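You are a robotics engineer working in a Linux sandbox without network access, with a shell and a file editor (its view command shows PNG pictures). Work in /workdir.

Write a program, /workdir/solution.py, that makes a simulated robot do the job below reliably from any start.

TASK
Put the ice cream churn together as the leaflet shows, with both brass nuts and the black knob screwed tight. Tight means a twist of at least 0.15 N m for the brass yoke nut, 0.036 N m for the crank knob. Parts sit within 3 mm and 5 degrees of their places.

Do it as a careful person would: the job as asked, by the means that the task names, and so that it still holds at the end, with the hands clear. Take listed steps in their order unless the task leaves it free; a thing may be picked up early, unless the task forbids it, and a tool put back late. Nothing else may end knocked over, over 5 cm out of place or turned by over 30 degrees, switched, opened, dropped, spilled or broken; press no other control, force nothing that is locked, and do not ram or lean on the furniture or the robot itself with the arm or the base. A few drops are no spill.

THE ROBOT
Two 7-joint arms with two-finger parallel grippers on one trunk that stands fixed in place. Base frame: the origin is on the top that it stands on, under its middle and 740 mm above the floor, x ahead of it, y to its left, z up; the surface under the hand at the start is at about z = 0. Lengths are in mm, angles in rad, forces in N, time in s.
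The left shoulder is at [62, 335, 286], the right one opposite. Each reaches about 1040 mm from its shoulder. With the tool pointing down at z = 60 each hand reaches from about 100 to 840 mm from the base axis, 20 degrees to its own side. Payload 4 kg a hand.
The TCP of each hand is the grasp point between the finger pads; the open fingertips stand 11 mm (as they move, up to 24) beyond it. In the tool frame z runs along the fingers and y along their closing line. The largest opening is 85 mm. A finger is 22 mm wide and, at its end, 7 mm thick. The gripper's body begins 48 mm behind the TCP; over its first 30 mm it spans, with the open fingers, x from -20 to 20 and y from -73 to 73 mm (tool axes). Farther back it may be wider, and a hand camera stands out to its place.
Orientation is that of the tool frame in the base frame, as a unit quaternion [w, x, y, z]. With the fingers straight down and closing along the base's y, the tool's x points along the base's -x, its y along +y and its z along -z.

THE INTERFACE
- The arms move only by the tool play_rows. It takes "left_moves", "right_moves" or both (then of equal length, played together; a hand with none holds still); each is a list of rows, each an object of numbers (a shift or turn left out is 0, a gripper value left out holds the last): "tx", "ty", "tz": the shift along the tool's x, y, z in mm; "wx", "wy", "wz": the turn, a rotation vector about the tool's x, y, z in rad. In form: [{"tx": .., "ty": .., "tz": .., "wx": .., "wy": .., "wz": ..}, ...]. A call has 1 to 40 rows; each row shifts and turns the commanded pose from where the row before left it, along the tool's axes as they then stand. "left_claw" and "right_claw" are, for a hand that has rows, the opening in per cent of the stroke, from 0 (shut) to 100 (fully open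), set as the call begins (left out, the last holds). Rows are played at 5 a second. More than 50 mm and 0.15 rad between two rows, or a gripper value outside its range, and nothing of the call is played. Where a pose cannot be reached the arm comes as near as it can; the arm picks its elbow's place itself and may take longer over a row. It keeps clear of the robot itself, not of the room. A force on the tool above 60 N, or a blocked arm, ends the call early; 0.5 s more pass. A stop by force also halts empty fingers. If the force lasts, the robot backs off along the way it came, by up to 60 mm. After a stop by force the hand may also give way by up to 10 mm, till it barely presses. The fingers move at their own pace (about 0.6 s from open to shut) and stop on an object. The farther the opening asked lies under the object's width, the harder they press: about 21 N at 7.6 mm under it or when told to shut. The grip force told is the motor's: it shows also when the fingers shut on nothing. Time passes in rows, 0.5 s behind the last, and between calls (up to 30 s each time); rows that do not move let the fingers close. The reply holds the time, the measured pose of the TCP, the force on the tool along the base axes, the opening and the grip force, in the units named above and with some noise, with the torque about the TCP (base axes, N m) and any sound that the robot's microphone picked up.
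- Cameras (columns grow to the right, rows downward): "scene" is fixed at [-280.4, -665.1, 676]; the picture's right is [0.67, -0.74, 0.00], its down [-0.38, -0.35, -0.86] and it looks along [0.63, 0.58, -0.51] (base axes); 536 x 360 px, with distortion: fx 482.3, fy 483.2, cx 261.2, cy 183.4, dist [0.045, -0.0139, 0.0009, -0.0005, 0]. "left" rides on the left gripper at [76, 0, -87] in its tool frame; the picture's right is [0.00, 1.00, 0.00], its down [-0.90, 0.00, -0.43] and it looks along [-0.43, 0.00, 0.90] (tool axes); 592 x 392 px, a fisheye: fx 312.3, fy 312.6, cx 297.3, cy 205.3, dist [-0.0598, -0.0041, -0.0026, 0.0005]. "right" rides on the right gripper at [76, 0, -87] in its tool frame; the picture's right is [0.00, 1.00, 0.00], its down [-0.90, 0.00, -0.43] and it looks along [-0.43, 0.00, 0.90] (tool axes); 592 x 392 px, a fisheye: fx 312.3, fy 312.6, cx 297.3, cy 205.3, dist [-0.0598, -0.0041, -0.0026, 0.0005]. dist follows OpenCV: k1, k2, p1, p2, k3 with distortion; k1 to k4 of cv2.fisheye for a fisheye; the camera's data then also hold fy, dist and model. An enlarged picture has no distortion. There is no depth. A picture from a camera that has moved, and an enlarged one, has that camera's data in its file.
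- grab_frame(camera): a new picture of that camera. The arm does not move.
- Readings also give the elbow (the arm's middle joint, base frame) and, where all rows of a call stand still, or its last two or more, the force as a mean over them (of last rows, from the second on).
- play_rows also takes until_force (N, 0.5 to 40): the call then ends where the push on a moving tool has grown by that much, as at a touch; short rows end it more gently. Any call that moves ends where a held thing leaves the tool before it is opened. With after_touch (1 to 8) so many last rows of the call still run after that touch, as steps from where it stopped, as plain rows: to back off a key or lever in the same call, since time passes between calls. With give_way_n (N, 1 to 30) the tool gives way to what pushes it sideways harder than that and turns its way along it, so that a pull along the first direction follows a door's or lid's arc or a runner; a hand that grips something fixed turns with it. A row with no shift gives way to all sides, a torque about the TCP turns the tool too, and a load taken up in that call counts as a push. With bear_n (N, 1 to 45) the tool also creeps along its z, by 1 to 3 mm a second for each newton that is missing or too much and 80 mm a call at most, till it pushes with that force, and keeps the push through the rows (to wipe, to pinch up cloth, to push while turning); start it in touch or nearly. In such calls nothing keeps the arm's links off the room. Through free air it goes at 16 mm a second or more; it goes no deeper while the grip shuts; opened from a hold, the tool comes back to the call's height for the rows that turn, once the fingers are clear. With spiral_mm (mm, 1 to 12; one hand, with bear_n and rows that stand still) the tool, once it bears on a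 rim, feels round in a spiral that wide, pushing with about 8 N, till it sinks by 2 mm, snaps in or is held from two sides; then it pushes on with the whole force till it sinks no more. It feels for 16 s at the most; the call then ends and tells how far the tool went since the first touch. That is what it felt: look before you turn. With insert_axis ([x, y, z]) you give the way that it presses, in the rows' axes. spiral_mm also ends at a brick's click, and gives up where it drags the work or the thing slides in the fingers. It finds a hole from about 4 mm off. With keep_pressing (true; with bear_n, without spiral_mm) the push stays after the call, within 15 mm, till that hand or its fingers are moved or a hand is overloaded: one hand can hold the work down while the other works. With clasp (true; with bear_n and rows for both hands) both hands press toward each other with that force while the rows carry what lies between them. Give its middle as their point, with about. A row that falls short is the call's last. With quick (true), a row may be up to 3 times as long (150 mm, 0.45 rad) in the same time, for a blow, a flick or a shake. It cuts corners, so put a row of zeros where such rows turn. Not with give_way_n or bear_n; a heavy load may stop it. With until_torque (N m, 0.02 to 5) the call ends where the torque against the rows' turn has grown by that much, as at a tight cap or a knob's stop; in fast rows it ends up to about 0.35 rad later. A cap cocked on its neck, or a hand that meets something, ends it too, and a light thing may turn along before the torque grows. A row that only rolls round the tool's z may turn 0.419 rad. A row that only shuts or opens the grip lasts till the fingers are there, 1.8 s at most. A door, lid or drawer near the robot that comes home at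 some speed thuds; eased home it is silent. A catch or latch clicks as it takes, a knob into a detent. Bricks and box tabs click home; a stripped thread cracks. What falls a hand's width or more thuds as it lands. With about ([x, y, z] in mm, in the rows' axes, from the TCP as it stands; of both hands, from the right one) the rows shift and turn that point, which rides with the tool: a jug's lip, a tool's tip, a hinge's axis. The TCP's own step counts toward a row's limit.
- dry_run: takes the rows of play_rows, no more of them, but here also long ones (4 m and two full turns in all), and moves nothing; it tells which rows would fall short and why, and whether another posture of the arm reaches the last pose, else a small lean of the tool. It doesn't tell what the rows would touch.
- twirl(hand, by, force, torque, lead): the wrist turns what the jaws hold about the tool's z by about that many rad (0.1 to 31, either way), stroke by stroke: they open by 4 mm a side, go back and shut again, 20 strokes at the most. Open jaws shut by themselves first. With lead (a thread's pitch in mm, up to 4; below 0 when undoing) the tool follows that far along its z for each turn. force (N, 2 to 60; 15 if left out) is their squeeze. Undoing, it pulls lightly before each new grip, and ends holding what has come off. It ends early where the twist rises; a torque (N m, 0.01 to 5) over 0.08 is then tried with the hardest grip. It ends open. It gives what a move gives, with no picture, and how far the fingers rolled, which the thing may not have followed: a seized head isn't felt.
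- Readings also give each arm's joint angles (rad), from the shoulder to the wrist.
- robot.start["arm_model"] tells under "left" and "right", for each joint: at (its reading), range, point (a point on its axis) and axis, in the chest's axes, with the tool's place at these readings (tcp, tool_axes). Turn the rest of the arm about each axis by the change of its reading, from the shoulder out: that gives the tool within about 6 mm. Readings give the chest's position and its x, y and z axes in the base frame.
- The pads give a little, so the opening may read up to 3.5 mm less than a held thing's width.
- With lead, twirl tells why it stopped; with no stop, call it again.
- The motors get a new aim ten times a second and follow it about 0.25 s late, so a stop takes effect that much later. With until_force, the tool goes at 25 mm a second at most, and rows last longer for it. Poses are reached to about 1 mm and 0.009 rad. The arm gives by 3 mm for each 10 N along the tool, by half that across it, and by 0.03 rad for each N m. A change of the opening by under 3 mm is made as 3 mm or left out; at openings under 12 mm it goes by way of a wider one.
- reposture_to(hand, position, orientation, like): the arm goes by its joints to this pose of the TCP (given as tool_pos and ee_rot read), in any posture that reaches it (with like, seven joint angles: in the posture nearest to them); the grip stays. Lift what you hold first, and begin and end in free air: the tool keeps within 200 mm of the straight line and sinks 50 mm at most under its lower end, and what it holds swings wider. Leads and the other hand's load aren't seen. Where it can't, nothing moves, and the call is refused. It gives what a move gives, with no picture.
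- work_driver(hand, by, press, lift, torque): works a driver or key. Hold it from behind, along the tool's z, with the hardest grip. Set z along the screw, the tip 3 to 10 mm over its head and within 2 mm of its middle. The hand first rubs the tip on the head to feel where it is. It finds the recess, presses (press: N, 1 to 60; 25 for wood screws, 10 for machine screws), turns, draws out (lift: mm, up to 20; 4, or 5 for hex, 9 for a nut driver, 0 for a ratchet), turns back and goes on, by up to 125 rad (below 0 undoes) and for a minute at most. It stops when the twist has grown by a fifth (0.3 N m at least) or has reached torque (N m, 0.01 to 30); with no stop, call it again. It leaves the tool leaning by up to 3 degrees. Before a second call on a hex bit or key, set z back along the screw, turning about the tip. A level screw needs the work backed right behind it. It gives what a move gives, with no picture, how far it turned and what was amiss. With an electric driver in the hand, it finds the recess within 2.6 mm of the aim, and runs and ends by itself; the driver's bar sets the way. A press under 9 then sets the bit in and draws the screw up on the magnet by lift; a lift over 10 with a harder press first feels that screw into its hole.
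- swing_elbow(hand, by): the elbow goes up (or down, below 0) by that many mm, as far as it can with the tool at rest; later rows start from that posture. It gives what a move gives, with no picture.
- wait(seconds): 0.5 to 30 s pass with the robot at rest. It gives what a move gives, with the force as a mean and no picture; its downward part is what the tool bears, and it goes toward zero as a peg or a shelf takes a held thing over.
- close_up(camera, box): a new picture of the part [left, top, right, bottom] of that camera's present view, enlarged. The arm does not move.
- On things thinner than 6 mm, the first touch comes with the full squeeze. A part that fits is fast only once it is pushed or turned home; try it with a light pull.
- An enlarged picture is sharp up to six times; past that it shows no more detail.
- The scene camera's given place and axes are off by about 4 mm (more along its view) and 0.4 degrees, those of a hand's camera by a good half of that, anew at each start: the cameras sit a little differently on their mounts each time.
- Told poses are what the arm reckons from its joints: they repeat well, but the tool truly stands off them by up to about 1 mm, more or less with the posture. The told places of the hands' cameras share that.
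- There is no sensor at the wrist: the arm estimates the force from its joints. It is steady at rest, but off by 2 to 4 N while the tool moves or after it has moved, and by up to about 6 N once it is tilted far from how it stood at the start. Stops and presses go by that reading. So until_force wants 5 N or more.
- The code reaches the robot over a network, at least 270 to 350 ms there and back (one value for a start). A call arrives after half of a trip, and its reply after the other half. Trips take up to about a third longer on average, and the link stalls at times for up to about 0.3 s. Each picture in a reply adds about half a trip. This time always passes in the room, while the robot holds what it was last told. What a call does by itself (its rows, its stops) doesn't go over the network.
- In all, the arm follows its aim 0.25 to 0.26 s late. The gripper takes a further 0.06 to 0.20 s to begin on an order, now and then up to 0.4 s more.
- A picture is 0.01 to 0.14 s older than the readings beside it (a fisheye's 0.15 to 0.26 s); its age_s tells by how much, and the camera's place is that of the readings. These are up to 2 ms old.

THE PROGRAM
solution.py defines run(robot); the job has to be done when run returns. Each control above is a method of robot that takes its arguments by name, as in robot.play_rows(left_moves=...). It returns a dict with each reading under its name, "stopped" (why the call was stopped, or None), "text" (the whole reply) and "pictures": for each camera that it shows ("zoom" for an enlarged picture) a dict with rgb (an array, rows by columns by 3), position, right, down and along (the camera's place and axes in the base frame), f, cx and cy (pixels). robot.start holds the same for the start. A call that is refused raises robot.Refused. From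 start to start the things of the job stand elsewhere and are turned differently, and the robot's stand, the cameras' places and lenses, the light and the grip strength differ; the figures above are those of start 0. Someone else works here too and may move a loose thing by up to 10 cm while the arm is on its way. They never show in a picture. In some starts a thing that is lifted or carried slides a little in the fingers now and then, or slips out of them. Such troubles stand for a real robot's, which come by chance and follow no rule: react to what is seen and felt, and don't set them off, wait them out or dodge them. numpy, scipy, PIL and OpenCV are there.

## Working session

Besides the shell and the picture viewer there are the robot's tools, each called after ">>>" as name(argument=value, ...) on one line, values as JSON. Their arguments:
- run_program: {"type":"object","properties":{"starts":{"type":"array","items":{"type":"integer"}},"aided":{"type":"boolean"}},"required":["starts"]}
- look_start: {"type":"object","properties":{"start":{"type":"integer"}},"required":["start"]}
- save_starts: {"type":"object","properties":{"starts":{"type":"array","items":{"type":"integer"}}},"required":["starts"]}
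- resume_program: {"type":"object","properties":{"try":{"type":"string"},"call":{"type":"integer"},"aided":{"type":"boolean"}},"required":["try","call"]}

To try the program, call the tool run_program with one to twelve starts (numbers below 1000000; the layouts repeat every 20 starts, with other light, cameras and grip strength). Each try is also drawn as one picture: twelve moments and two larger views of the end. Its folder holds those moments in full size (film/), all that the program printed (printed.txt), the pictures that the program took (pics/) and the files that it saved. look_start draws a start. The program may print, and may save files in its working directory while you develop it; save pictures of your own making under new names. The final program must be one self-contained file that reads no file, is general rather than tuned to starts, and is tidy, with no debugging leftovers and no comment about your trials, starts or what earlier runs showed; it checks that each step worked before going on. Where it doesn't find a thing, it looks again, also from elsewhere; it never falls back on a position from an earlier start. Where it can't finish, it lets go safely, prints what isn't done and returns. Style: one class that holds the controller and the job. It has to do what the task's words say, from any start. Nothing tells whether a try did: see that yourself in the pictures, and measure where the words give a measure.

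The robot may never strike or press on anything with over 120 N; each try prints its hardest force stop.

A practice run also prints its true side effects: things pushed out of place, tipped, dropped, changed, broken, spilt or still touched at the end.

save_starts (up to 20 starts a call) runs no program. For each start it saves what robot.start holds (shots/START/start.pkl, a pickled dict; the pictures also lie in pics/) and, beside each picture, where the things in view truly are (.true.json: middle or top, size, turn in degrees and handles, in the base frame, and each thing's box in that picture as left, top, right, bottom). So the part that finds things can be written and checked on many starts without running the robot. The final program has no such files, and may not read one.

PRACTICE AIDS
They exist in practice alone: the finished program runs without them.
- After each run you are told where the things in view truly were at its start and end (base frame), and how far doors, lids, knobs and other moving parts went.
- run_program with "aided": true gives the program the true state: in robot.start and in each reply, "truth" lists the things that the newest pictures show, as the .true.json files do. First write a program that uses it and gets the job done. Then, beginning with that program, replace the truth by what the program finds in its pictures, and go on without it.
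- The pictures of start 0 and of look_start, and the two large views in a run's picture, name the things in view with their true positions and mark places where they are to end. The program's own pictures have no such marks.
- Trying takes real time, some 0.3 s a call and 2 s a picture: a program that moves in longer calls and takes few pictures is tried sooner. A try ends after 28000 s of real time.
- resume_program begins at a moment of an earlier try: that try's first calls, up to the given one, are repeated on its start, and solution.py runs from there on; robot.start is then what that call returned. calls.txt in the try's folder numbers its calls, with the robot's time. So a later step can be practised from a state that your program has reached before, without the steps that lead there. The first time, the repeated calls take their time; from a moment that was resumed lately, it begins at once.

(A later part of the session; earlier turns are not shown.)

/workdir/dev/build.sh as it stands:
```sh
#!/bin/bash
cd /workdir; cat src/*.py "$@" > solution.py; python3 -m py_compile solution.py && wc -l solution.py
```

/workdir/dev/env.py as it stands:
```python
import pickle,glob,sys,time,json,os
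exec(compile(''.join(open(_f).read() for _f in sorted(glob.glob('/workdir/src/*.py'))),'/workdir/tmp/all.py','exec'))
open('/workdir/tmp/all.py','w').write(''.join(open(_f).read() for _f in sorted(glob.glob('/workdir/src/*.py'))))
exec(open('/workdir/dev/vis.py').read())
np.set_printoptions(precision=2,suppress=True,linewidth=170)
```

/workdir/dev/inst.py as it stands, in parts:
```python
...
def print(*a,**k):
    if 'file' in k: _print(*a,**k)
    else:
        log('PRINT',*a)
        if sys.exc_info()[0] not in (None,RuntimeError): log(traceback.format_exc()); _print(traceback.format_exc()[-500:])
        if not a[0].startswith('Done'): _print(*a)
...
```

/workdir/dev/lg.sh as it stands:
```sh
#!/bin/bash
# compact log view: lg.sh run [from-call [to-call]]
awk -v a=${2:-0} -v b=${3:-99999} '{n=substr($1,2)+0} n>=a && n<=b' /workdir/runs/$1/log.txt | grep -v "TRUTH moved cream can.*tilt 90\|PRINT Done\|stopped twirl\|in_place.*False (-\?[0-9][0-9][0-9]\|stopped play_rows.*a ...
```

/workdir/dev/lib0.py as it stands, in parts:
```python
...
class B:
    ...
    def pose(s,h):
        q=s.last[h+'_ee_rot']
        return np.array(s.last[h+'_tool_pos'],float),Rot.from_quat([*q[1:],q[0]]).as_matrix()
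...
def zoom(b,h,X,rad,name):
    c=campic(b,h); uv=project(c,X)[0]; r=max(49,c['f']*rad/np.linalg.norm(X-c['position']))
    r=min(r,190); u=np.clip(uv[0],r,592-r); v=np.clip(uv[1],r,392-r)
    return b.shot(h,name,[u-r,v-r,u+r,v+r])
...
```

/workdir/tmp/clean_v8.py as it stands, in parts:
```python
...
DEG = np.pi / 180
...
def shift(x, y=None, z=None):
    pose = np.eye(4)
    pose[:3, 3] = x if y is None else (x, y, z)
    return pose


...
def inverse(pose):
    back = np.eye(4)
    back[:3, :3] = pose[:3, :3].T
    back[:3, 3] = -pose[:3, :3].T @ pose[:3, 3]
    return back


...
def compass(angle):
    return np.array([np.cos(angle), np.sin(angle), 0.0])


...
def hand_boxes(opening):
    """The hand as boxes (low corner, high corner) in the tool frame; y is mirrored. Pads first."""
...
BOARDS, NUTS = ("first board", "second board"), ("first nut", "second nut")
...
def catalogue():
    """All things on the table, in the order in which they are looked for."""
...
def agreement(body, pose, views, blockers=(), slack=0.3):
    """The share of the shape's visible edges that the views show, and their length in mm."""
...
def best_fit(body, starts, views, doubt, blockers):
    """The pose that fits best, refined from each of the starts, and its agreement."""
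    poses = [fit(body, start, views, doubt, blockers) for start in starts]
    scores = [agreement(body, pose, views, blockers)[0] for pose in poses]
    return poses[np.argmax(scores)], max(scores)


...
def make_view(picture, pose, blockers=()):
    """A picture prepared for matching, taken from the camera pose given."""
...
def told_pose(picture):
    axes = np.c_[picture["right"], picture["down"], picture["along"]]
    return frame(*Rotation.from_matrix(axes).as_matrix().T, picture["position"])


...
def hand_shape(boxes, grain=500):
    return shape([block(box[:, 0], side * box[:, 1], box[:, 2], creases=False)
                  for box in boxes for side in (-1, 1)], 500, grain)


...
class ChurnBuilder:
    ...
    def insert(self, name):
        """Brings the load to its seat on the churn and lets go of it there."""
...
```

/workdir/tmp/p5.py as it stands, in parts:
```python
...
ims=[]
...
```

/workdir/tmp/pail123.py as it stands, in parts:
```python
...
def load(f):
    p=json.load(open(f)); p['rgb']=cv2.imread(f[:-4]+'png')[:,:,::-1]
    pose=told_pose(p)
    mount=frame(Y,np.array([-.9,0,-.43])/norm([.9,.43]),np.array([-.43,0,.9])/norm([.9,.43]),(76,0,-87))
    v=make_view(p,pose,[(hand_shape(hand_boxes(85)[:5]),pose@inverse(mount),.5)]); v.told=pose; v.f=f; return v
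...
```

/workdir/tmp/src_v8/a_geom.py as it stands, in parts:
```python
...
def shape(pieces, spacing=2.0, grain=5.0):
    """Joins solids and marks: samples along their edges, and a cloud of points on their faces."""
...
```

```bash
cd /workdir; W=200 dev/lg.sh 049_start122 1169 1200 | head -24; echo; W=200 dev/lg.sh 049_start121 250 563 | grep -v "reposture\|wound\|dry" | head -60; grep -n "^11[56][0-9] " runs/049_start121/calls.txt | cut -c1-100
```

```text
[1169 2238s]  measure -> crank (295.2,-129.8,9.0 l0.0 h-59) 0.67 err[0.4 0.8 0. ] t0 y-58.0
[1169 2238s] pick crank
[1173 2251s]  reach right (295.2,-129.8,68.8 l180.0 h-59) pitch 0 direct True open 40 w 23.6 [ 0.4  0.5 -0.4  2.3  0.5  0.5 -2.2]
[1178 2257s] pick -> True w 24.0 ag 0.67
[1178 2257s] insert crank
[1180 2260s]  LOAD tilt (296.9,-130.2,157.3 l0.8 h-59) [292.0, -28.0, 16.0] 88
[1180 2260s]  stopped play_rows stopped in row 7 (right hand): the held thing left the tool; 
[1181 2261s]  LOAD tilt (296.7,-130.4,157.3 l0.7 h-59) [292.0, -28.0, 16.0] 88
[1181 2261s]  !! insert the crank slipped out of the fingers
[1181 2261s] PRINT Setback: the crank slipped out of the fingers.
[1181 2261s] locate crank
[1181 2261s]  survey 0

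[250 440s]  measure -> dasher (209.2,6.4,18.4 l0.0 h34) 0.50 err[-0.8 -0.5 -0.1] t0 y-55.0
[250 440s] in_place -> dasher True (2.5,-0.1,18.4 l0.0 h-165)
[250 440s] STEP 4 mount ('cover',)
[250 440s] locate cover
[256 450s]  reach NO PLAN None
[269 461s]  measure -> cover (168.0,299.4,9.0 l0.0 h1) 0.79 err[-1.   0.4  0. ] t0 y-108.0
[269 461s] in_place -> cover False (-55.2,-290.2,9.0 l0.0 h162)
[269 461s] pick cover
[277 498s]  reach right (181.4,293.0,80.9 l165.0 h-25) pitch -15 direct True open 40 w 24 [ 1.1  1.  -0.3  1.1 -0.   1.  -1.7]
[282 504s] pick -> True w 23.5 ag 0.84
[282 504s] insert cover
[284 506s]  LOAD off 95 [174.0, 310.0, 21.0] 0
[284 506s]  stopped play_rows stopped in row 5 (right hand): the held thing left the tool; 
[285 508s]  LOAD off 95 [174.0, 310.0, 21.0] 0
[285 508s]  !! insert the cover slipped out of the fingers
[285 508s] PRINT Setback: the cover slipped out of the fingers.
[285 508s] locate cover
[285 508s]  survey 0
[349 584s]  take_stock cover
[349 584s]   search cover (173.1,310.5,10.0 l1.5 h-0) 0.98 err[-0.7  0.2  1. ] t0 y-96.0 3s
[356 603s]  reach NO PLAN None
[370 623s]  measure -> cover (172.5,310.2,9.0 l0.1 h-0) 0.65 err[-1.5  0.2  0. ] t0 y-96.0
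[370 623s] in_place -> cover False (-61.9,-300.3,9.0 l0.1 h161)
[370 623s] pick cover
[379 664s]  reach right (184.9,302.2,80.9 l165.1 h-33) pitch -15 direct True open 40 w 24 [ 1.2  1.  -0.2  1.1 -0.1  1.  -1.8]
[384 670s] pick -> True w 22.0 ag 0.83
[384 670s] insert cover
[389 679s]  reach right (215.5,4.6,241.0 l165.0 h-28) [ 0.8  0.2 -0.2  1.8 -0.2  1.1 -1.3]
[396 686s]  sight_seat -> (211.3,5.9,116.0 l0.0 h-9) [210.    5.5 183.9] [('0.78', '(211.2,5.8,14.7 l0.1 h-9)'), ('0.61', '(209.5,6.0,18.9 l0.2 h34)')]
[398 688s]  look_in_hand -> change 2.6 score 0.84 first 0.82 (208.8,6.8,203.7 l1.0 h8) err[-1.  -0.1 -0.3] t1 y-95.0 w 22.0
[401 697s]  let_go cover (211.0,6.1,116.3 l0.1 h6) F [0.7, -1.1, 1.8]
[403 700s] locate cover
[422 722s]  measure -> cover (210.6,5.6,116.4 l0.0 h6) 0.79 err[-0.4 -1.4  0.4] t0 y-98.0
[422 722s] in_place -> cover True (1.4,0.1,116.4 l0.0 h167)
[422 722s] STEP 5 mount ('yoke',)
[422 722s] locate yoke
[440 752s]  measure -> yoke (304.4,-291.2,5.8 l3.3 h2) 0.71 err[-0.6 -1.2  0.2] t3 y-178.0
[440 752s] in_place -> yoke False (9.8,311.2,5.8 l3.3 h163)
[440 752s] pick yoke
[444 767s]  reach right (320.5,-290.8,75.1 l161.7 h-178) pitch 15 direct True open 66 w 49.5 [ 0.5  0.6  0.5  2.1 -0.3  0.9 -2.8]
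[449 773s] pick -> True w 49.2 ag 0.82
[449 773s] insert yoke
[454 784s]  reach right (214.8,7.1,220.3 l165.0 h-161) [ 1.8  0.8  1.5  1.7 -0.8  1.7 -3. ]
[461 792s]  sight_seat -> (211.9,6.0,124.0 l0.0 h-161) [209.7   5.6 184.1] [('0.77', '(211.9,6.0,0.5 l0.1 h-161)'), ('0.34', '(209.0,6.1,19.1 l0.3 h38)')]
[463 793s]  look_in_hand -> change 0.7 score 0.82 first 0.81 (212.4,5.3,184.5 l0.7 h19) err[-0.5 -0.5 -0. ] t1 y-161.0 w 49.2
[466 801s]  let_go yoke (212.1,5.5,124.3 l0.4 h19) F [0.7, 0.3, -2.4]
[468 803s] locate yoke
[487 832s]  measure -> yoke (212.3,5.2,124.3 l0.0 h19) 0.72 err[-0.7 -0.8 -0.2] t0 y-161.0
[487 832s] in_place -> yoke True (0.0,1.0,124.3 l0.0 h-180)
[487 832s] STEP 6 tighten ('first nut',)
[487 832s] locate first nut
[505 858s]  measure -> first nut (183.1,-134.5,9.0 l0.0 h0) 0.70 err[-0.9 -0.5 -0.5] t0 y-19.0
[505 858s] in_place -> first nut False (73.9,123.5,9.0 l0.0 h161)
[505 858s] pick first nut
[513 898s]  reach left (183.1,-134.5,69.3 l180.0 h-95) pitch 0 direct True open 43 w 27.2 [ 0.9  0.8 -0.6  1.7  0.6  0.8 -0.1]
[518 904s] pick -> True w 26.0 ag 0.69
[518 904s] insert first nut
[520 906s]  stopped play_rows stopped in row 5 (left hand): the held thing left the tool; 
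[521 908s]  !! insert the first nut slipped out of the fingers
[521 908s] PRINT Setback: the first nut slipped out of the fingers.
1150:1150 2204.5 s play_rows
1151:1151 2205.5 s play_rows
1152:1152 2206.9 s wait
1153:1153 2207.2 s close_up
1154:1154 2207.7 s close_up
1155:1155 2210.1 s dry_run
1156:1156 2212.5 s play_rows
1157:1157 2213.5 s play_rows
1158:1158 2222.0 s play_rows
1159:1159 2223.3 s wait
1160:1160 2223.7 s close_up
1161:1161 2224.9 s play_rows
1162:1162 2226.8 s play_rows
1163:1163 2228.2 s play_rows
1164:1164 2228.8 s dry_run
1165:1165 2231.7 s play_rows
1166:1166 2236.8 s play_rows
1167:1167 2238.2 s wait
1168:1168 2238.6 s dry_run
1169:1169 2240.4 s play_rows
```

```bash
cd /workdir; W=220 dev/lg.sh 049_start123 1000 1279 | grep -v "reposture\|wound\|dry" | head -60; ls runs/049_start123/o*fail*
```

```text
[1025 2093s]    reach NO PLAN None
[1025 2093s]   take_stock None
[1025 2093s]   !! sight_seat the place for the knob is not where it was
[1025 2093s]      best agreement 0.68
[1025 2093s] PRINT Setback: the place for the knob is not where it was.
[1025 2093s] insert knob
[1032 2116s]  reach left (320.3,133.2,236.7 l180.0 h26) [ 0.9  0.1  0.3  2.  -0.   1.1 -1. ]
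[1039 2124s]   survey
[1098 2196s]    reach NO PLAN None
[1098 2196s]   take_stock None
[1098 2196s]   !! sight_seat the place for the knob is not where it was
[1098 2196s]      best agreement 0.70
[1098 2196s] PRINT Setback: the place for the knob is not where it was.
[1098 2196s] clear_hands
[1098 2196s]  set_down
[1105 2228s]   reach left (380.0,-67.6,67.7 l180.0 h29) [ 1.1  0.8  0.4  1.6 -0.4  0.8 -1.1]
[1107 2230s]   look_in_hand -> change 1.0 score 0.74 first 0.74 (379.8,-67.3,34.7 l0.9 h-1) err[ 0.  -1.2  0.2] t0 y-87.0 w 25.5
[1110 2236s]   let_go knob (380.3,-67.8,9.8 l0.3 h-0) F [0.8, -1.0, 2.9]
[1116 2248s] locate knob
[1134 2274s]  measure -> knob (380.6,-65.1,9.0 l0.0 h1) 0.70 err[-0.4  1.9 -0.5] t0 y-87.0
[1134 2274s] in_place -> knob False (17.4,-205.7,9.0 l0.0 h-11)
[1134 2274s] pick knob
[1138 2291s]  reach right (380.6,-65.1,77.7 l180.0 h-92) pitch 0 direct True open 42 w 25.6 [ 1.   0.6  0.5  1.9 -0.4  0.7 -1.9]
[1143 2298s] pick -> True w 25.5 ag 0.76
[1143 2298s] insert knob
[1148 2307s]  reach right (320.3,133.2,236.7 l180.0 h-96) [ 1.4  0.6  0.5  1.3 -0.3  1.3 -2.5]
[1155 2316s]  sight_seat -> (321.0,133.4,175.3 l0.0 h59) [321.  133.4 175.3] [('0.58', '(320.9,133.4,18.7 l0.1 h59)')]
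[1157 2317s]  look_in_hand -> change 1.4 score 0.72 first 0.72 (320.2,133.8,203.6 l1.7 h-3) err[-0.9  1.3  1.1] t1 y-89.0 w 25.5
[1160 2324s]  let_go knob (321.3,134.0,175.9 l0.0 h-2) F [0.2, 0.1, 1.4]
[1162 2327s] locate knob
[1183 2362s]  follow_pail True (320.8,132.4,0.0 l0.0 h12) -> (322.4,130.5,0.0 l0.0 h12) 0.80 err[ 0.4 -0.5 -0. ] t0 y12.0 3 t2.5
[1183 2362s]  measure -> knob (322.3,130.4,175.7 l0.0 h1) 0.84 err[ 0.3 -0.6  0.2] t0 y-87.0
[1183 2362s] in_place -> knob True (-0.1,-0.1,175.7 l0.0 h-11)
[1183 2362s] tighten_knob
[1187 2374s]  reach left (348.9,229.7,199.5 l105.0 h-105) [-0.4  0.8  0.1  2.  -0.8  1.6  2.9]
[1192 2388s]  reach right (322.3,130.4,210.8 l180.0 h30) [ 1.1  0.6  0.1  1.3 -0.   1.2 -0.5]
[1193 2450s]  TRUTH moved ice cream crank [346.0, 116.0, 180.0] -> [309.0, 106.0, 180.0] tilt 4
[1193 2450s]  twirl fingers rolled: 15.359 | strokes: 6
[1194 2524s]  TRUTH moved ice cream crank [309.0, 106.0, 180.0] -> [297.0, 145.0, 180.0] tilt 1
[1194 2524s]  twirl fingers rolled: 15.708 | strokes: 6
[1195 2605s]  TRUTH moved ice cream crank [297.0, 145.0, 180.0] -> [317.0, 159.0, 180.0] tilt 0
[1195 2605s]  twirl fingers rolled: 14.748 | strokes: 7 | stopped: the twist at the wrist rose to the torque asked for
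[1196 2617s]  twirl fingers rolled: 0.035 | strokes: 2 | stopped: the twist at the wrist rose to the torque asked for
[1203 2631s] locate knob
[1222 2661s]  measure -> knob (321.7,131.3,171.6 l0.0 h2) 0.83 err[ 0.7 -0.7  0.1] t0 y159.0
[1222 2661s] in_place -> knob True (-0.3,0.9,171.6 l0.0 h-9)
[1222 2661s] STEP 11 set_crank ()
[1222 2661s] set_crank
[1222 2661s]  locate crank
[1242 2698s]   measure -> crank (320.9,131.8,158.8 l1.3 h97) 0.70 err[ 0.  -0.1 -0.1] t0 y97.0
[1250 2725s]  reach right (321.7,131.3,208.7 l180.0 h-30) [ 1.1  0.6  0.1  1.4 -0.1  1.2 -1.5]
[1254 2730s]  locate crank
[1276 2766s]   measure -> crank (321.7,130.8,159.0 l0.0 h101) 0.65 err[ 1.3 -0.3  0. ] t0 y101.0
[1276 2766s] STEP 12 clear_hands ()
[1276 2766s] clear_hands
[1279 2779s] PRINT The churn is put together.
runs/049_start123/o1025_failsight_seat.jpg
runs/049_start123/o1098_failsight_seat.jpg
```

```bash
cd /workdir; W=220 dev/lg.sh 049_start123 880 1025 | grep -v "reposture\|wound\|dry" | head -60; ls runs/049_start123/pics | awk -F_ '{print $1}' | uniq | wc -l; grep -c close_up runs/049_start123/calls.txt; awk '$1>=950 && $1<=975' runs/049_start123/calls.txt | tr '\n' ';'
```

```text
[880 1873s]  reach right (373.8,-18.3,68.8 l180.0 h-171) pitch 0 direct True open 40 w 23.6 [ 0.1  1.1 -1.3  1.8  1.2  1.3  1.5]
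[885 1879s] pick -> True w 24.0 ag 0.62
[885 1879s] insert crank
[890 1888s]  reach right (319.8,133.1,227.8 l180.0 h150) [ 0.5  0.9 -1.3  1.3  0.8  1.5  1. ]
[897 1896s]  sight_seat -> (320.3,133.2,159.0 l0.0 h58) [320.3 133.2 159. ] [('0.68', '(320.7,133.3,18.3 l0.2 h58)')]
[899 1898s]  look_in_hand -> change 2.4 score 0.64 first 0.60 (319.9,134.2,202.9 l2.5 h-29) err[-0.3 -0.   0.5] t0 y-30.0 w 24.0
[902 1905s]  let_go crank (320.8,133.0,159.7 l0.2 h-33) F [0.7, -1.0, 1.7]
[904 1907s] locate crank
[923 1929s]  measure -> crank (319.9,133.0,160.4 l3.4 h-33) 0.67 err[-1.2  1.4 -0.2] t4 y-33.0
[923 1929s] in_place -> crank True (-0.3,0.8,160.4 l3.4 h-45)
[923 1929s] STEP 10 tighten ('knob',)
[923 1929s] locate knob
[941 1959s]  measure -> knob (279.3,-107.2,9.0 l0.0 h-0) 0.72 err[-0.7  0.8 -0.5] t0 y-88.0
[941 1959s] in_place -> knob False (-90.0,-225.7,9.0 l0.0 h-12)
[941 1959s] pick knob
[949 1995s]  reach left (279.3,-107.2,77.7 l180.0 h29) pitch 0 direct True open 42 w 25.6 [ 1.2  0.7  0.2  1.7 -0.2  0.8 -1.5]
[954 2001s] pick -> True w 25.5 ag 0.76
[954 2001s] insert knob
[959 2010s]  reach left (320.3,133.2,236.7 l180.0 h26) [ 0.9  0.1  0.3  2.  -0.   1.  -1. ]
[966 2018s]   survey
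[1025 2093s]    reach NO PLAN None
[1025 2093s]   take_stock None
[1025 2093s]   !! sight_seat the place for the knob is not where it was
[1025 2093s]      best agreement 0.68
[1025 2093s] PRINT Setback: the place for the knob is not where it was.
[1025 2093s] insert knob
252
251
950 1996.1 s wait;951 1996.6 s close_up;952 1997.9 s play_rows;953 1999.9 s play_rows;954 2001.2 s play_rows;955 2001.7 s dry_run;956 2004.4 s play_rows;957 2007.6 s play_rows;958 2008.8 s play_rows;959 2010.4 s play_rows;960 2011.8 s play_rows;961 2013.2 s wait;962 2013.7 s close_up;963 2015.3 s play_rows;964 2016.8 s wait;965 2017.1 s close_up;966 2018.5 s play_rows;967 2019.0 s dry_run;968 2020.0 s play_rows;969 2026.3 s play_rows;970 2027.4 s play_rows;971 2027.8 s dry_run;972 2030.3 s play_rows;973 2031.5 s play_rows;974 2033.0 s wait;975 2033.3 s close_up;
```

```bash
cd /workdir; python3 - <<'EOF'
import glob,cv2,numpy as np
calls=[l.split() for l in open('runs/049_start123/calls.txt')]
cu=[int(c[0]) for c in calls if 'close_up' in c]
fs=sorted(glob.glob('runs/049_start123/pics/*zoom.png'),key=lambda f:int(f.split('/')[-1].split('_')[0]))
m=dict(zip(cu,fs)); ims=[]
for c in (962,965,1151,1154):
    print(c,m[c]); im=cv2.imread(m[c]); s=440/max(im.shape[:2]); im=cv2.resize(im[::-1,::-1],None,fx=s,fy=s); ims.append(cv2.copyMakeBorder(im,0,440-im.shape[0],0,440-im.shape[1],0))
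a=cv2.imread(glob.glob('runs/049_start123/o1155_s*')[0]); 
cv2.imwrite('tmp/v.jpg',np.vstack([np.hstack(ims[:2]),a]))
EOF
grep -h "sight_seat ->" runs/0[34]*/log.txt | grep ",175.3 " | sed "s/.*\[('\([0-9.]*\)'.*/\1/" | sort | tr '\n' ' '
```

```text
962 runs/049_start123/pics/1026_zoom.png
965 runs/049_start123/pics/1029_zoom.png
1151 runs/049_start123/pics/1218_zoom.png
1154 runs/049_start123/pics/1221_zoom.png
0.40 0.44 0.45 0.47 0.48 0.48 0.48 0.49 0.50 0.50 0.50 0.51 0.51 0.52 0.52 0.52 0.52 0.52 0.53 0.53 0.53 0.53 0.54 0.54 0.55 0.55 0.56 0.56 0.57 0.58 
```

View /workdir/tmp/v.jpg

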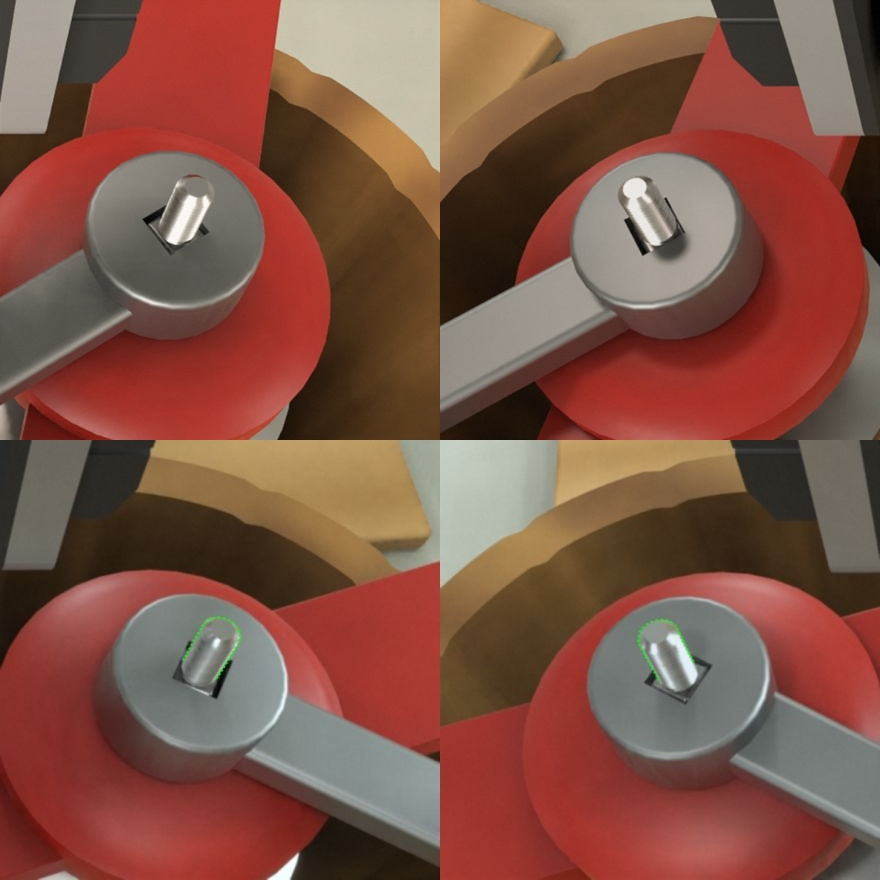

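```bash
cd /workdir; cat > tmp/knob123.py <<'EOF'
import sys,glob,json,pickle; sys.path.insert(0,'/workdir')
exec(open('/workdir/tmp/clean_v8.py').read())
np.set_printoptions(precision=2,suppress=True,linewidth=200)
d=pickle.load(open(glob.glob('runs/049_start123/ck_0954*')[0],'rb'))
things=catalogue()
for n,t in d['things'].items(): things[n].__dict__.update(t)
cam=d['cameras']['left']; load=d['load']; views=[]
for k in (1026,1029):
    f=f'runs/049_start123/pics/{k}_zoom.json'
    p=json.load(open(f)); p['rgb']=cv2.imread(f[:-4]+'png')[:,:,::-1]
    tool=told_pose(p)@inverse(cam.mount)
    views.append(make_view(p,told_pose(p)@cam.offset,[(hand_shape(hand_boxes(25.5)[:5]),tool,.5),(things['knob'].body,tool@load.held,1.5)]))
others=[(t.body,t.pose,.5) for n,t in things.items() if t.pose is not None and n not in (*BOARDS,'dasher')]
it=things['dasher']; print('dasher',it.pose[:3,3],'crank',things['crank'].pose[:3,3],'pail',things['pail'].pose[:3,3],'offset',cam.offset[:3,3])
for off in [np.zeros(3)]+[2.5*compass(a*DEG) for a in range(0,360,60)]:
    p,s=best_fit(it.body,[shift(off)@it.pose],views,(0.01, 0.01, 0.2, 3, 3, 0.7),others); print(off,p[:3,3],'%.2f'%s,agreement(it.body,p,views,others)[1])
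oth=[o for o in others if o[0] is not things['crank'].body]
p,s=best_fit(things['crank'].body,[things['crank'].pose],views,(0.05,0.05,0.1,3,3,2),oth); print('crank',p[:3,3],s)
EOF
python3 tmp/knob123.py
```

```text
dasher [320.74 133.27  18.32] crank [319.9  133.02 160.42] pail [320.31 132.33   0.  ] offset [-2.43  0.21  2.57]
[0. 0. 0.] [318.96 131.6   18.19] 0.26 33.478047991689934
[2.5 0.  0. ] [322.26 131.53  18.26] 0.50 34.59922282793148
[1.25 2.17 0.  ] [321.68 136.21  19.19] 0.24 34.49375359560482
[-1.25  2.17  0.  ] [318.73 134.9   18.15] 0.15 32.67902412415678
[-2.5  0.   0. ] [317.87 131.78  17.76] 0.21 32.87017740381046
[-1.25 -2.17  0.  ] [320.77 131.23  19.39] 0.27 36.099266199741905
[ 1.25 -2.17  0.  ] [322.07 131.32  18.27] 0.50 34.56303333081749
crank [321.95 131.54 161.29] 0.7507007469270452
```

```bash
cd /workdir; W=220 dev/lg.sh 049_start121 183 250 | grep -v "reposture\|wound\|dry" | head -30; grep -h "let_go dasher\|did not go home" runs/0[34]*/log.txt | cut -c1-120 | grep -v ",[0-9]\.[0-9] l" | awk '{print $6,$7,$8,$9,$10,$11,$12,$13}' | column -c 200 | head -30; grep -c "did not go home" runs/*/log.txt | grep -v ":0"
```

```text
[183 329s]  measure -> can (210.6,7.2,14.4 l0.1 h-11) 0.81 err[-0.4  0.2  0.4] t0 y10.0
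[183 329s] in_place -> can True (0.8,-0.3,14.4 l0.1 h150)
[183 329s] STEP 3 mount ('dasher',)
[183 329s] locate dasher
[203 365s]  measure -> dasher (379.3,186.8,13.9 l39.4 h9) 0.63 err[-0.4 -0.4  0.7] t39 y-84.0
[203 365s] pick dasher
[207 377s]  reach left (464.5,188.1,162.0 l170.6 h-179) pitch -30 direct True open 25 w 8.9 [ 0.2  0.5 -0.1  1.6 -0.   1.1  2.8]
[212 384s] pick -> True w 8.8 ag 0.66
[212 384s] insert dasher
[217 395s]  reach left (201.3,2.2,302.3 l150.0 h-152) [ 1.3  0.3 -0.4  1.7  0.5  1.5  0.9]
[224 402s]  sight_seat -> (210.4,7.3,18.0 l0.0 h-10) [210.4   7.3  18. ] [('0.74', '(210.3,7.2,15.1 l0.1 h-10)')]
[226 404s]  look_in_hand -> change 2.8 score 0.64 first 0.63 (213.6,8.4,164.1 l0.9 h34) err[-0.3  0.4  0.6] t0 y-56.0 w 8.8
[229 415s]  let_go dasher (210.3,7.0,19.0 l0.2 h35) F [1.7, 1.3, 1.2]
[231 418s] locate dasher
[250 440s]  measure -> dasher (209.2,6.4,18.4 l0.0 h34) 0.50 err[-0.8 -0.5 -0.1] t0 y-55.0
[250 440s] in_place -> dasher True (2.5,-0.1,18.4 l0.0 h-165)
[250 440s] STEP 4 mount ('cover',)
[250 440s] locate cover
runs/026_start7/log.txt:4
runs/039_start9/log.txt:2bash: column: command not found
```

```bash
cd /workdir; awk '$1>=195 && $1<=275' runs/048_start121/calls.txt | awk '{printf "%s %s %s; ",$1,$2,$4}'; echo; cat dev/chain.py
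```

```text
195 352.3 wait; 196 352.8 close_up; 197 353.3 close_up; 198 353.8 dry_run; 199 361.5 play_rows; 200 362.5 play_rows; 201 363.8 wait; 202 364.1 close_up; 203 364.6 close_up; 204 367.2 dry_run; 205 370.4 play_rows; 206 371.4 play_rows; 207 375.6 play_rows; 208 376.9 wait; 209 377.3 close_up; 210 378.6 play_rows; 211 380.5 play_rows; 212 381.9 play_rows; 213 382.3 dry_run; 214 385.1 play_rows; 215 389.1 play_rows; 216 390.3 play_rows; 217 393.4 play_rows; 218 394.4 play_rows; 219 395.8 wait; 220 396.1 close_up; 221 397.6 play_rows; 222 398.9 wait; 223 399.3 close_up; 224 400.5 play_rows; 225 401.9 wait; 226 402.2 close_up; 227 405.8 play_rows; 228 412.4 play_rows; 229 413.8 wait; 230 431.2 play_rows; 231 432.4 play_rows; 232 433.8 wait; 233 435.8 play_rows; 234 436.2 dry_run; 235 437.6 play_rows; 236 442.2 play_rows; 237 443.2 play_rows; 238 451.6 play_rows; 239 452.9 wait; 240 453.2 close_up; 241 456.6 play_rows; 242 458.4 play_rows; 243 459.7 wait; 244 460.9 play_rows; 245 462.1 play_rows; 246 462.5 dry_run; 247 463.9 play_rows; 248 469.1 play_rows; 249 470.1 play_rows; 250 471.4 wait; 251 471.7 close_up; 252 472.2 close_up; 253 472.8 dry_run; 254 480.4 play_rows; 255 481.4 play_rows; 256 482.7 wait; 257 483.1 close_up; 258 483.6 close_up; 259 484.1 dry_run; 260 487.4 play_rows; 261 488.4 play_rows; 262 489.7 wait; 263 490.0 close_up; 264 490.5 close_up; 265 492.5 dry_run; 266 494.0 play_rows; 267 495.0 play_rows; 268 498.1 play_rows; 269 499.5 wait; 270 499.8 close_up; 271 501.1 play_rows; 272 502.9 play_rows; 273 504.4 play_rows; 274 504.7 dry_run; 275 507.4 play_rows; 
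# offline: drop a part in random stable poses near its origin, and follow the planner's pick / set-down chain
exec(open('/workdir/dev/stable.py').read().split("if __name__")[0])
exec(open('/workdir/dev/plan1.py').read().split("if __name__")[0].split("\n",1)[1])
ST=pickle.load(open('tmp/stable.pkl','rb')); COM={}
def put(b,hand,tool):
    x,y,z,w=Rotation.from_matrix(tool[:3,:3]).as_quat(); b.state=dict(b.state); b.state[hand+'_ee_rot']=[w,x,y,z]; b.state[hand+'_tool_pos']=tool[:3,3]
def parked(b):
    for h,s in zip(HANDS,(1,-1)): put(b,h,pointing_down((480,540*s,400),-150*s*DEG))
def rest_at(b,name,down,yaw,xy):
    body=b.things[name].body
    R_=turn(Z*yaw)@turn(swing_between(down,-Z)) if down[2]<.9999 else turn(Z*yaw)@turn(X*np.pi)
    p=shift(*xy,0)@resting(body,R_)
    g=ground(b.boards(),apply(p,body.corners),0)
    return shift(0,0,g.max())@p,np.ptp(g)==0
def settled(b,name,pose):
    body=b.things[name].body
    if name not in COM: COM[name]=com(name,body)
    d0=-pose[2,:3]; d=settle(body.corners,COM[name],unit(d0+1e-4))
    if d@d0>0.9997: return pose
    p=turn(swing_between(pose[:3,:3]@d,-Z),apply(pose,body.centre))@pose
    return shift(0,0,apply(pose,body.corners)[:,2].min()-apply(p,body.corners)[:,2].min())@p
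def state(s,name):
    b=mk(s)
    for n in ORDER[:ORDER.index(name)]:
        b.things[n].pose=b.seat(n)[0]; b.mounted.add(n)
        if n in NUTS: b.things[n].pose[2,3]=129.5
    return b
def chain(b,name,limit=5):
    item=b.things[name]; out=[]
    for k in range(limit):
        parked(b); b.load=None
        c,p=next(b.pick_plans(name),(np.inf,None))
        out.append(f"[{item.pose[0,3]:.0f},{item.pose[1,3]:.0f} t{lean(item.pose)/DEG:.0f}]")
        if p is None:
            c,q=next(b.push_plans(name),(np.inf,None))
            if q is None: return None,out+['NO PICK NO PUSH']
            out.append(f'PUSH {c:.1f} el{np.arcsin(min(1,-q.goal[2,2]))/DEG:.0f}'); item.pose=shift(PUSH*q.way)@item.pose
            item.pose[2,3]+=ground(b.boards(),apply(item.pose,item.body.centre)[None])[0]-apply(item.pose,item.body.corners)[:,2].min(); continue
        out.append(f"{c:.1f}{p.hand[0]} w{p.grasp.site.width:.0f} p{p.side.pitch/DEG:.0f} el{np.arcsin(min(1,-p.goal[2,2]))/DEG:.0f}")
        if p.direct: return k,out
        b.load=p.load; item.pose=None; put(b,p.hand,p.then[0])
        c,q=next(b.set_down_plans(b.load,b.scene()),(np.inf,None))
        if q is None: return None,out+['NO SETDOWN']
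        w=q.then[0]@b.load.held; low=apply(w,item.body.corners)[:,2].min(); fl=ground(b.boards(),apply(w,item.body.centre)[None])[0]; out.append(f'>t{lean(w)/DEG:.0f} d{low-fl:.0f} el{np.arcsin(min(1,-q.goal[2,2]))/DEG:.0f}'); item.pose=settled(b,name,shift(0,0,fl-low)@w)
    return None,out+['LOOP']
def cases(name,count,seed=0,spread=70):
    rng=np.random.default_rng(seed); D=ST['first nut' if name in NUTS else name]
    ok=[s for s in range(20) if os.path.exists(f'tmp/poses{s}.pkl')]
    while count:
        s=int(rng.choice(ok)); b=state(s,name); item=b.things[name]; o=apply(item.pose,item.body.centre)
        for _ in range(30):
            p,flat=rest_at(b,name,D[rng.integers(len(D))],rng.uniform(0,2*np.pi),o[:2]+rng.normal(size=2)*spread)
            sc=b.scene(name)
            if flat and sc.tree.query(apply(p,item.body.cloud))[0].min()>4 and 130<p[0,3]<600: break
        else: continue
        if os.environ.get('TOUCH'):
            way=compass(rng.uniform(0,6.28)) if rng.random()<.6 else unit((b.things['pail'].pose-p)[:3,3]*(1,1,0))
            for _ in range(150):
                q,flat=rest_at(b,name,-p[2,:3],0,(0,0)); q=shift(way)@p; g=ground(b.boards(),apply(q,item.body.corners),0)
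                q[2,3]+=g.max()-apply(q,item.body.corners)[:,2].min()
                if sc.tree.query(apply(q,item.body.cloud))[0].min()<2.5: break
                p=q
            else: continue
            if np.ptp(g)>0: continue
        item.pose=p; count-=1
        yield s,b
if __name__=='__main__':
    name=sys.argv[1].replace('_',' '); tally={}
    for k,(s,b) in enumerate(cases(name,int(sys.argv[2]),int(sys.argv[3]) if len(sys.argv)>3 else 0)):
        t0=time.time(); p0=b.things[name].pose; n,out=chain(b,name); tally[n]=tally.get(n,0)+1
        if n is None or n>int(os.environ.get('SHOW',1)): print(k,s,n,' '.join(out),'%.0fs'%(time.time()-t0),flush=True)
    print(name,tally)
```

```bash
cd /workdir; dev/build.sh; (SHOW=-1 timeout 550 python3 dev/chain.py crank 40 3 > tmp/chain_before.txt 2>&1); tail -42 tmp/chain_before.txt | cut -c1-200; sed -n 1,12p dev/plan1.py | cut -c1-200
```

```text
2000 solution.py
0 16 1 [442,-101 t0] 9.5r w20 p15 el75 >t0 d-0 el75 [498,-365 t0] 3.1r w24 p0 el90 8s
1 0 0 [331,-254 t0] 3.9r w24 p0 el90 1s
2 12 0 [300,-202 t0] 4.3l w24 p0 el90 0s
3 11 1 [429,-209 t80] 11.5r w20 p75 el85 >t12 d-0 el27 [524,-298 t0] 3.2r w24 p0 el90 3s
4 13 1 [338,-132 t85] 12.3l w20 p-45 el50 >t0 d0 el45 [246,313 t0] 4.4r w24 p0 el90 3s
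5 12 1 [436,-209 t85] 14.0r w20 p90 el85 >t24 d-0 el24 [447,-314 t0] 3.2r w24 p0 el90 2s
6 3 1 [249,18 t0] 10.3r w20 p15 el75 >t0 d0 el75 [485,-297 t0] 3.5r w24 p0 el90 10s
7 11 1 [333,-215 t151] 18.1r w20 p105 el43 >t24 d9 el9 [476,-298 t0] 3.1r w24 p0 el90 7s
8 11 0 [295,-146 t0] 4.2l w24 p0 el90 1s
9 6 1 [482,-247 t80] 11.7r w20 p75 el85 >t12 d-0 el27 [473,-295 t0] 4.2r w24 p0 el90 2s
10 3 1 [488,37 t0] 9.8r w20 p15 el75 >t0 d0 el75 [507,-241 t0] 3.7r w24 p0 el90 8s
11 17 1 [388,7 t0] 9.8r w20 p0 el90 >t0 d-0 el90 [354,-153 t0] 3.8l w24 p0 el90 8s
12 1 1 [252,-220 t0] 9.3r w20 p-15 el75 >t0 d-0 el75 [411,-378 t0] 3.2r w24 p0 el90 3s
13 11 1 [435,-63 t89] 11.5r w24 p75 el76 >t12 d0 el27 [526,-295 t0] 3.3r w24 p0 el90 4s
14 0 0 [380,-256 t0] 3.3r w24 p0 el90 0s
15 12 2 [295,-239 t148] 19.1r w20 p105 el35 >t90 d-0 el75 [454,-347 t85] 10.6r w20 p-45 el50 >t0 d-0 el45 [474,-377 t0] 3.3r w24 p0 el90 6s
16 12 1 [278,-226 t148] 14.2r w20 p105 el45 >t24 d-0 el9 [406,-290 t0] 3.3r w24 p0 el90 5s
17 0 3 [377,-90 t85] PUSH 7.0 el65 [400,-51 t85] PUSH 10.0 el45 [400,-96 t85] 15.7r w20 p90 el74 >t24 d-0 el24 [474,-425 t0] 3.0r w24 p0 el90 8s
18 11 1 [503,-132 t80] 12.3r w20 p90 el80 >t24 d0 el24 [516,-258 t0] 3.2r w24 p0 el90 2s
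19 7 0 [557,-177 t0] 7.3r w24 p-30 el60 0s
20 1 0 [328,-219 t0] 4.3r w24 p0 el90 1s
21 1 1 [349,-104 t55] 11.0r w20 p-45 el75 >t0 d-0 el45 [393,-352 t0] 3.3r w24 p0 el90 3s
22 0 0 [454,-264 t0] 8.6r w24 p-30 el60 2s
23 6 2 [369,-154 t154] 19.2r w20 p150 el86 >t105 d0 el45 [369,-183 t153] 12.6r w20 p105 el42 >t24 d-0 el9 [366,-191 t0] 3.6r w24 p0 el90 11s
24 7 0 [539,-244 t0] 3.3r w24 p0 el90 0s
25 3 1 [426,18 t85] 14.6r w20 p75 el72 >t12 d0 el27 [393,-348 t0] 3.7r w24 p0 el90 2s
26 7 1 [445,-98 t85] 11.6r w20 p75 el80 >t12 d-0 el27 [476,-322 t0] 3.2r w24 p0 el90 3s
27 16 2 [410,32 t80] 35.3r w12 p-90 el78 >t80 d0 el78 [529,-316 t80] 9.7r w20 p-45 el55 >t0 d0 el45 [564,-284 t0] 3.1r w24 p0 el90 4s
28 17 1 [496,30 t0] 9.8r w20 p15 el75 >t0 d0 el75 [501,-237 t0] 3.6r w24 p0 el90 8s
29 16 0 [356,-144 t0] 3.3r w24 p0 el90 1s
30 0 0 [303,-265 t0] 4.4l w24 p0 el90 0s
31 7 1 [355,-223 t80] 10.1r w20 p45 el55 >t0 d-0 el45 [393,-348 t0] 3.4r w24 p0 el90 3s
32 0 1 [317,-289 t85] 10.7r w20 p60 el65 >t0 d-0 el30 [484,-415 t0] 2.8r w24 p0 el90 2s
33 1 1 [471,-233 t80] 11.7r w20 p-45 el55 >t0 d-0 el45 [484,-366 t0] 3.0r w24 p0 el90 3s
34 3 1 [427,65 t0] 10.0r w20 p-15 el75 >t0 d-0 el75 [438,-247 t0] 3.7r w24 p0 el90 9s
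35 7 1 [459,-36 t80] 11.6r w20 p-45 el55 >t0 d-0 el45 [433,-348 t0] 3.2r w24 p0 el90 3s
36 11 1 [413,-135 t80] 10.3r w20 p45 el55 >t0 d-0 el45 [524,-298 t0] 3.2r w24 p0 el90 2s
37 13 1 [405,-87 t80] 11.5r w20 p75 el85 >t12 d-0 el27 [444,-297 t0] 3.0r w24 p0 el90 3s
38 17 0 [355,-40 t0] 3.6l w24 p0 el90 1s
39 11 1 [411,-143 t80] 11.5r w20 p75 el85 >t12 d-0 el27 [476,-325 t0] 3.2r w24 p0 el90 4s
crank {1: 25, 0: 11, 2: 3, 3: 1}
exec(open('/workdir/dev/env.py').read())
class R: pass
def mk(s):
    r=R(); r.start=pickle.load(open(f'shots/{s}/start.pkl','rb')); b=ChurnBuilder(r)
    for n,p in pickle.load(open(f'tmp/poses{s}.pkl','rb')).items():
        t=b.things[n]
        if t.grips:
            if n in NUTS: p=upright(p[:3,3])
            if n=='can' and lean(p)>1 and p[0,2]<0: p=p@turn(X*np.pi,(0,0,54))
            foot=apply(p,t.body.corners)[:,2].min(); p=shift(0,0,(9 if foot>5.5 else 0)-foot)@p
        t.pose=p
    b.stud_sides={NUTS[0]:1,NUTS[1]:-1}
```

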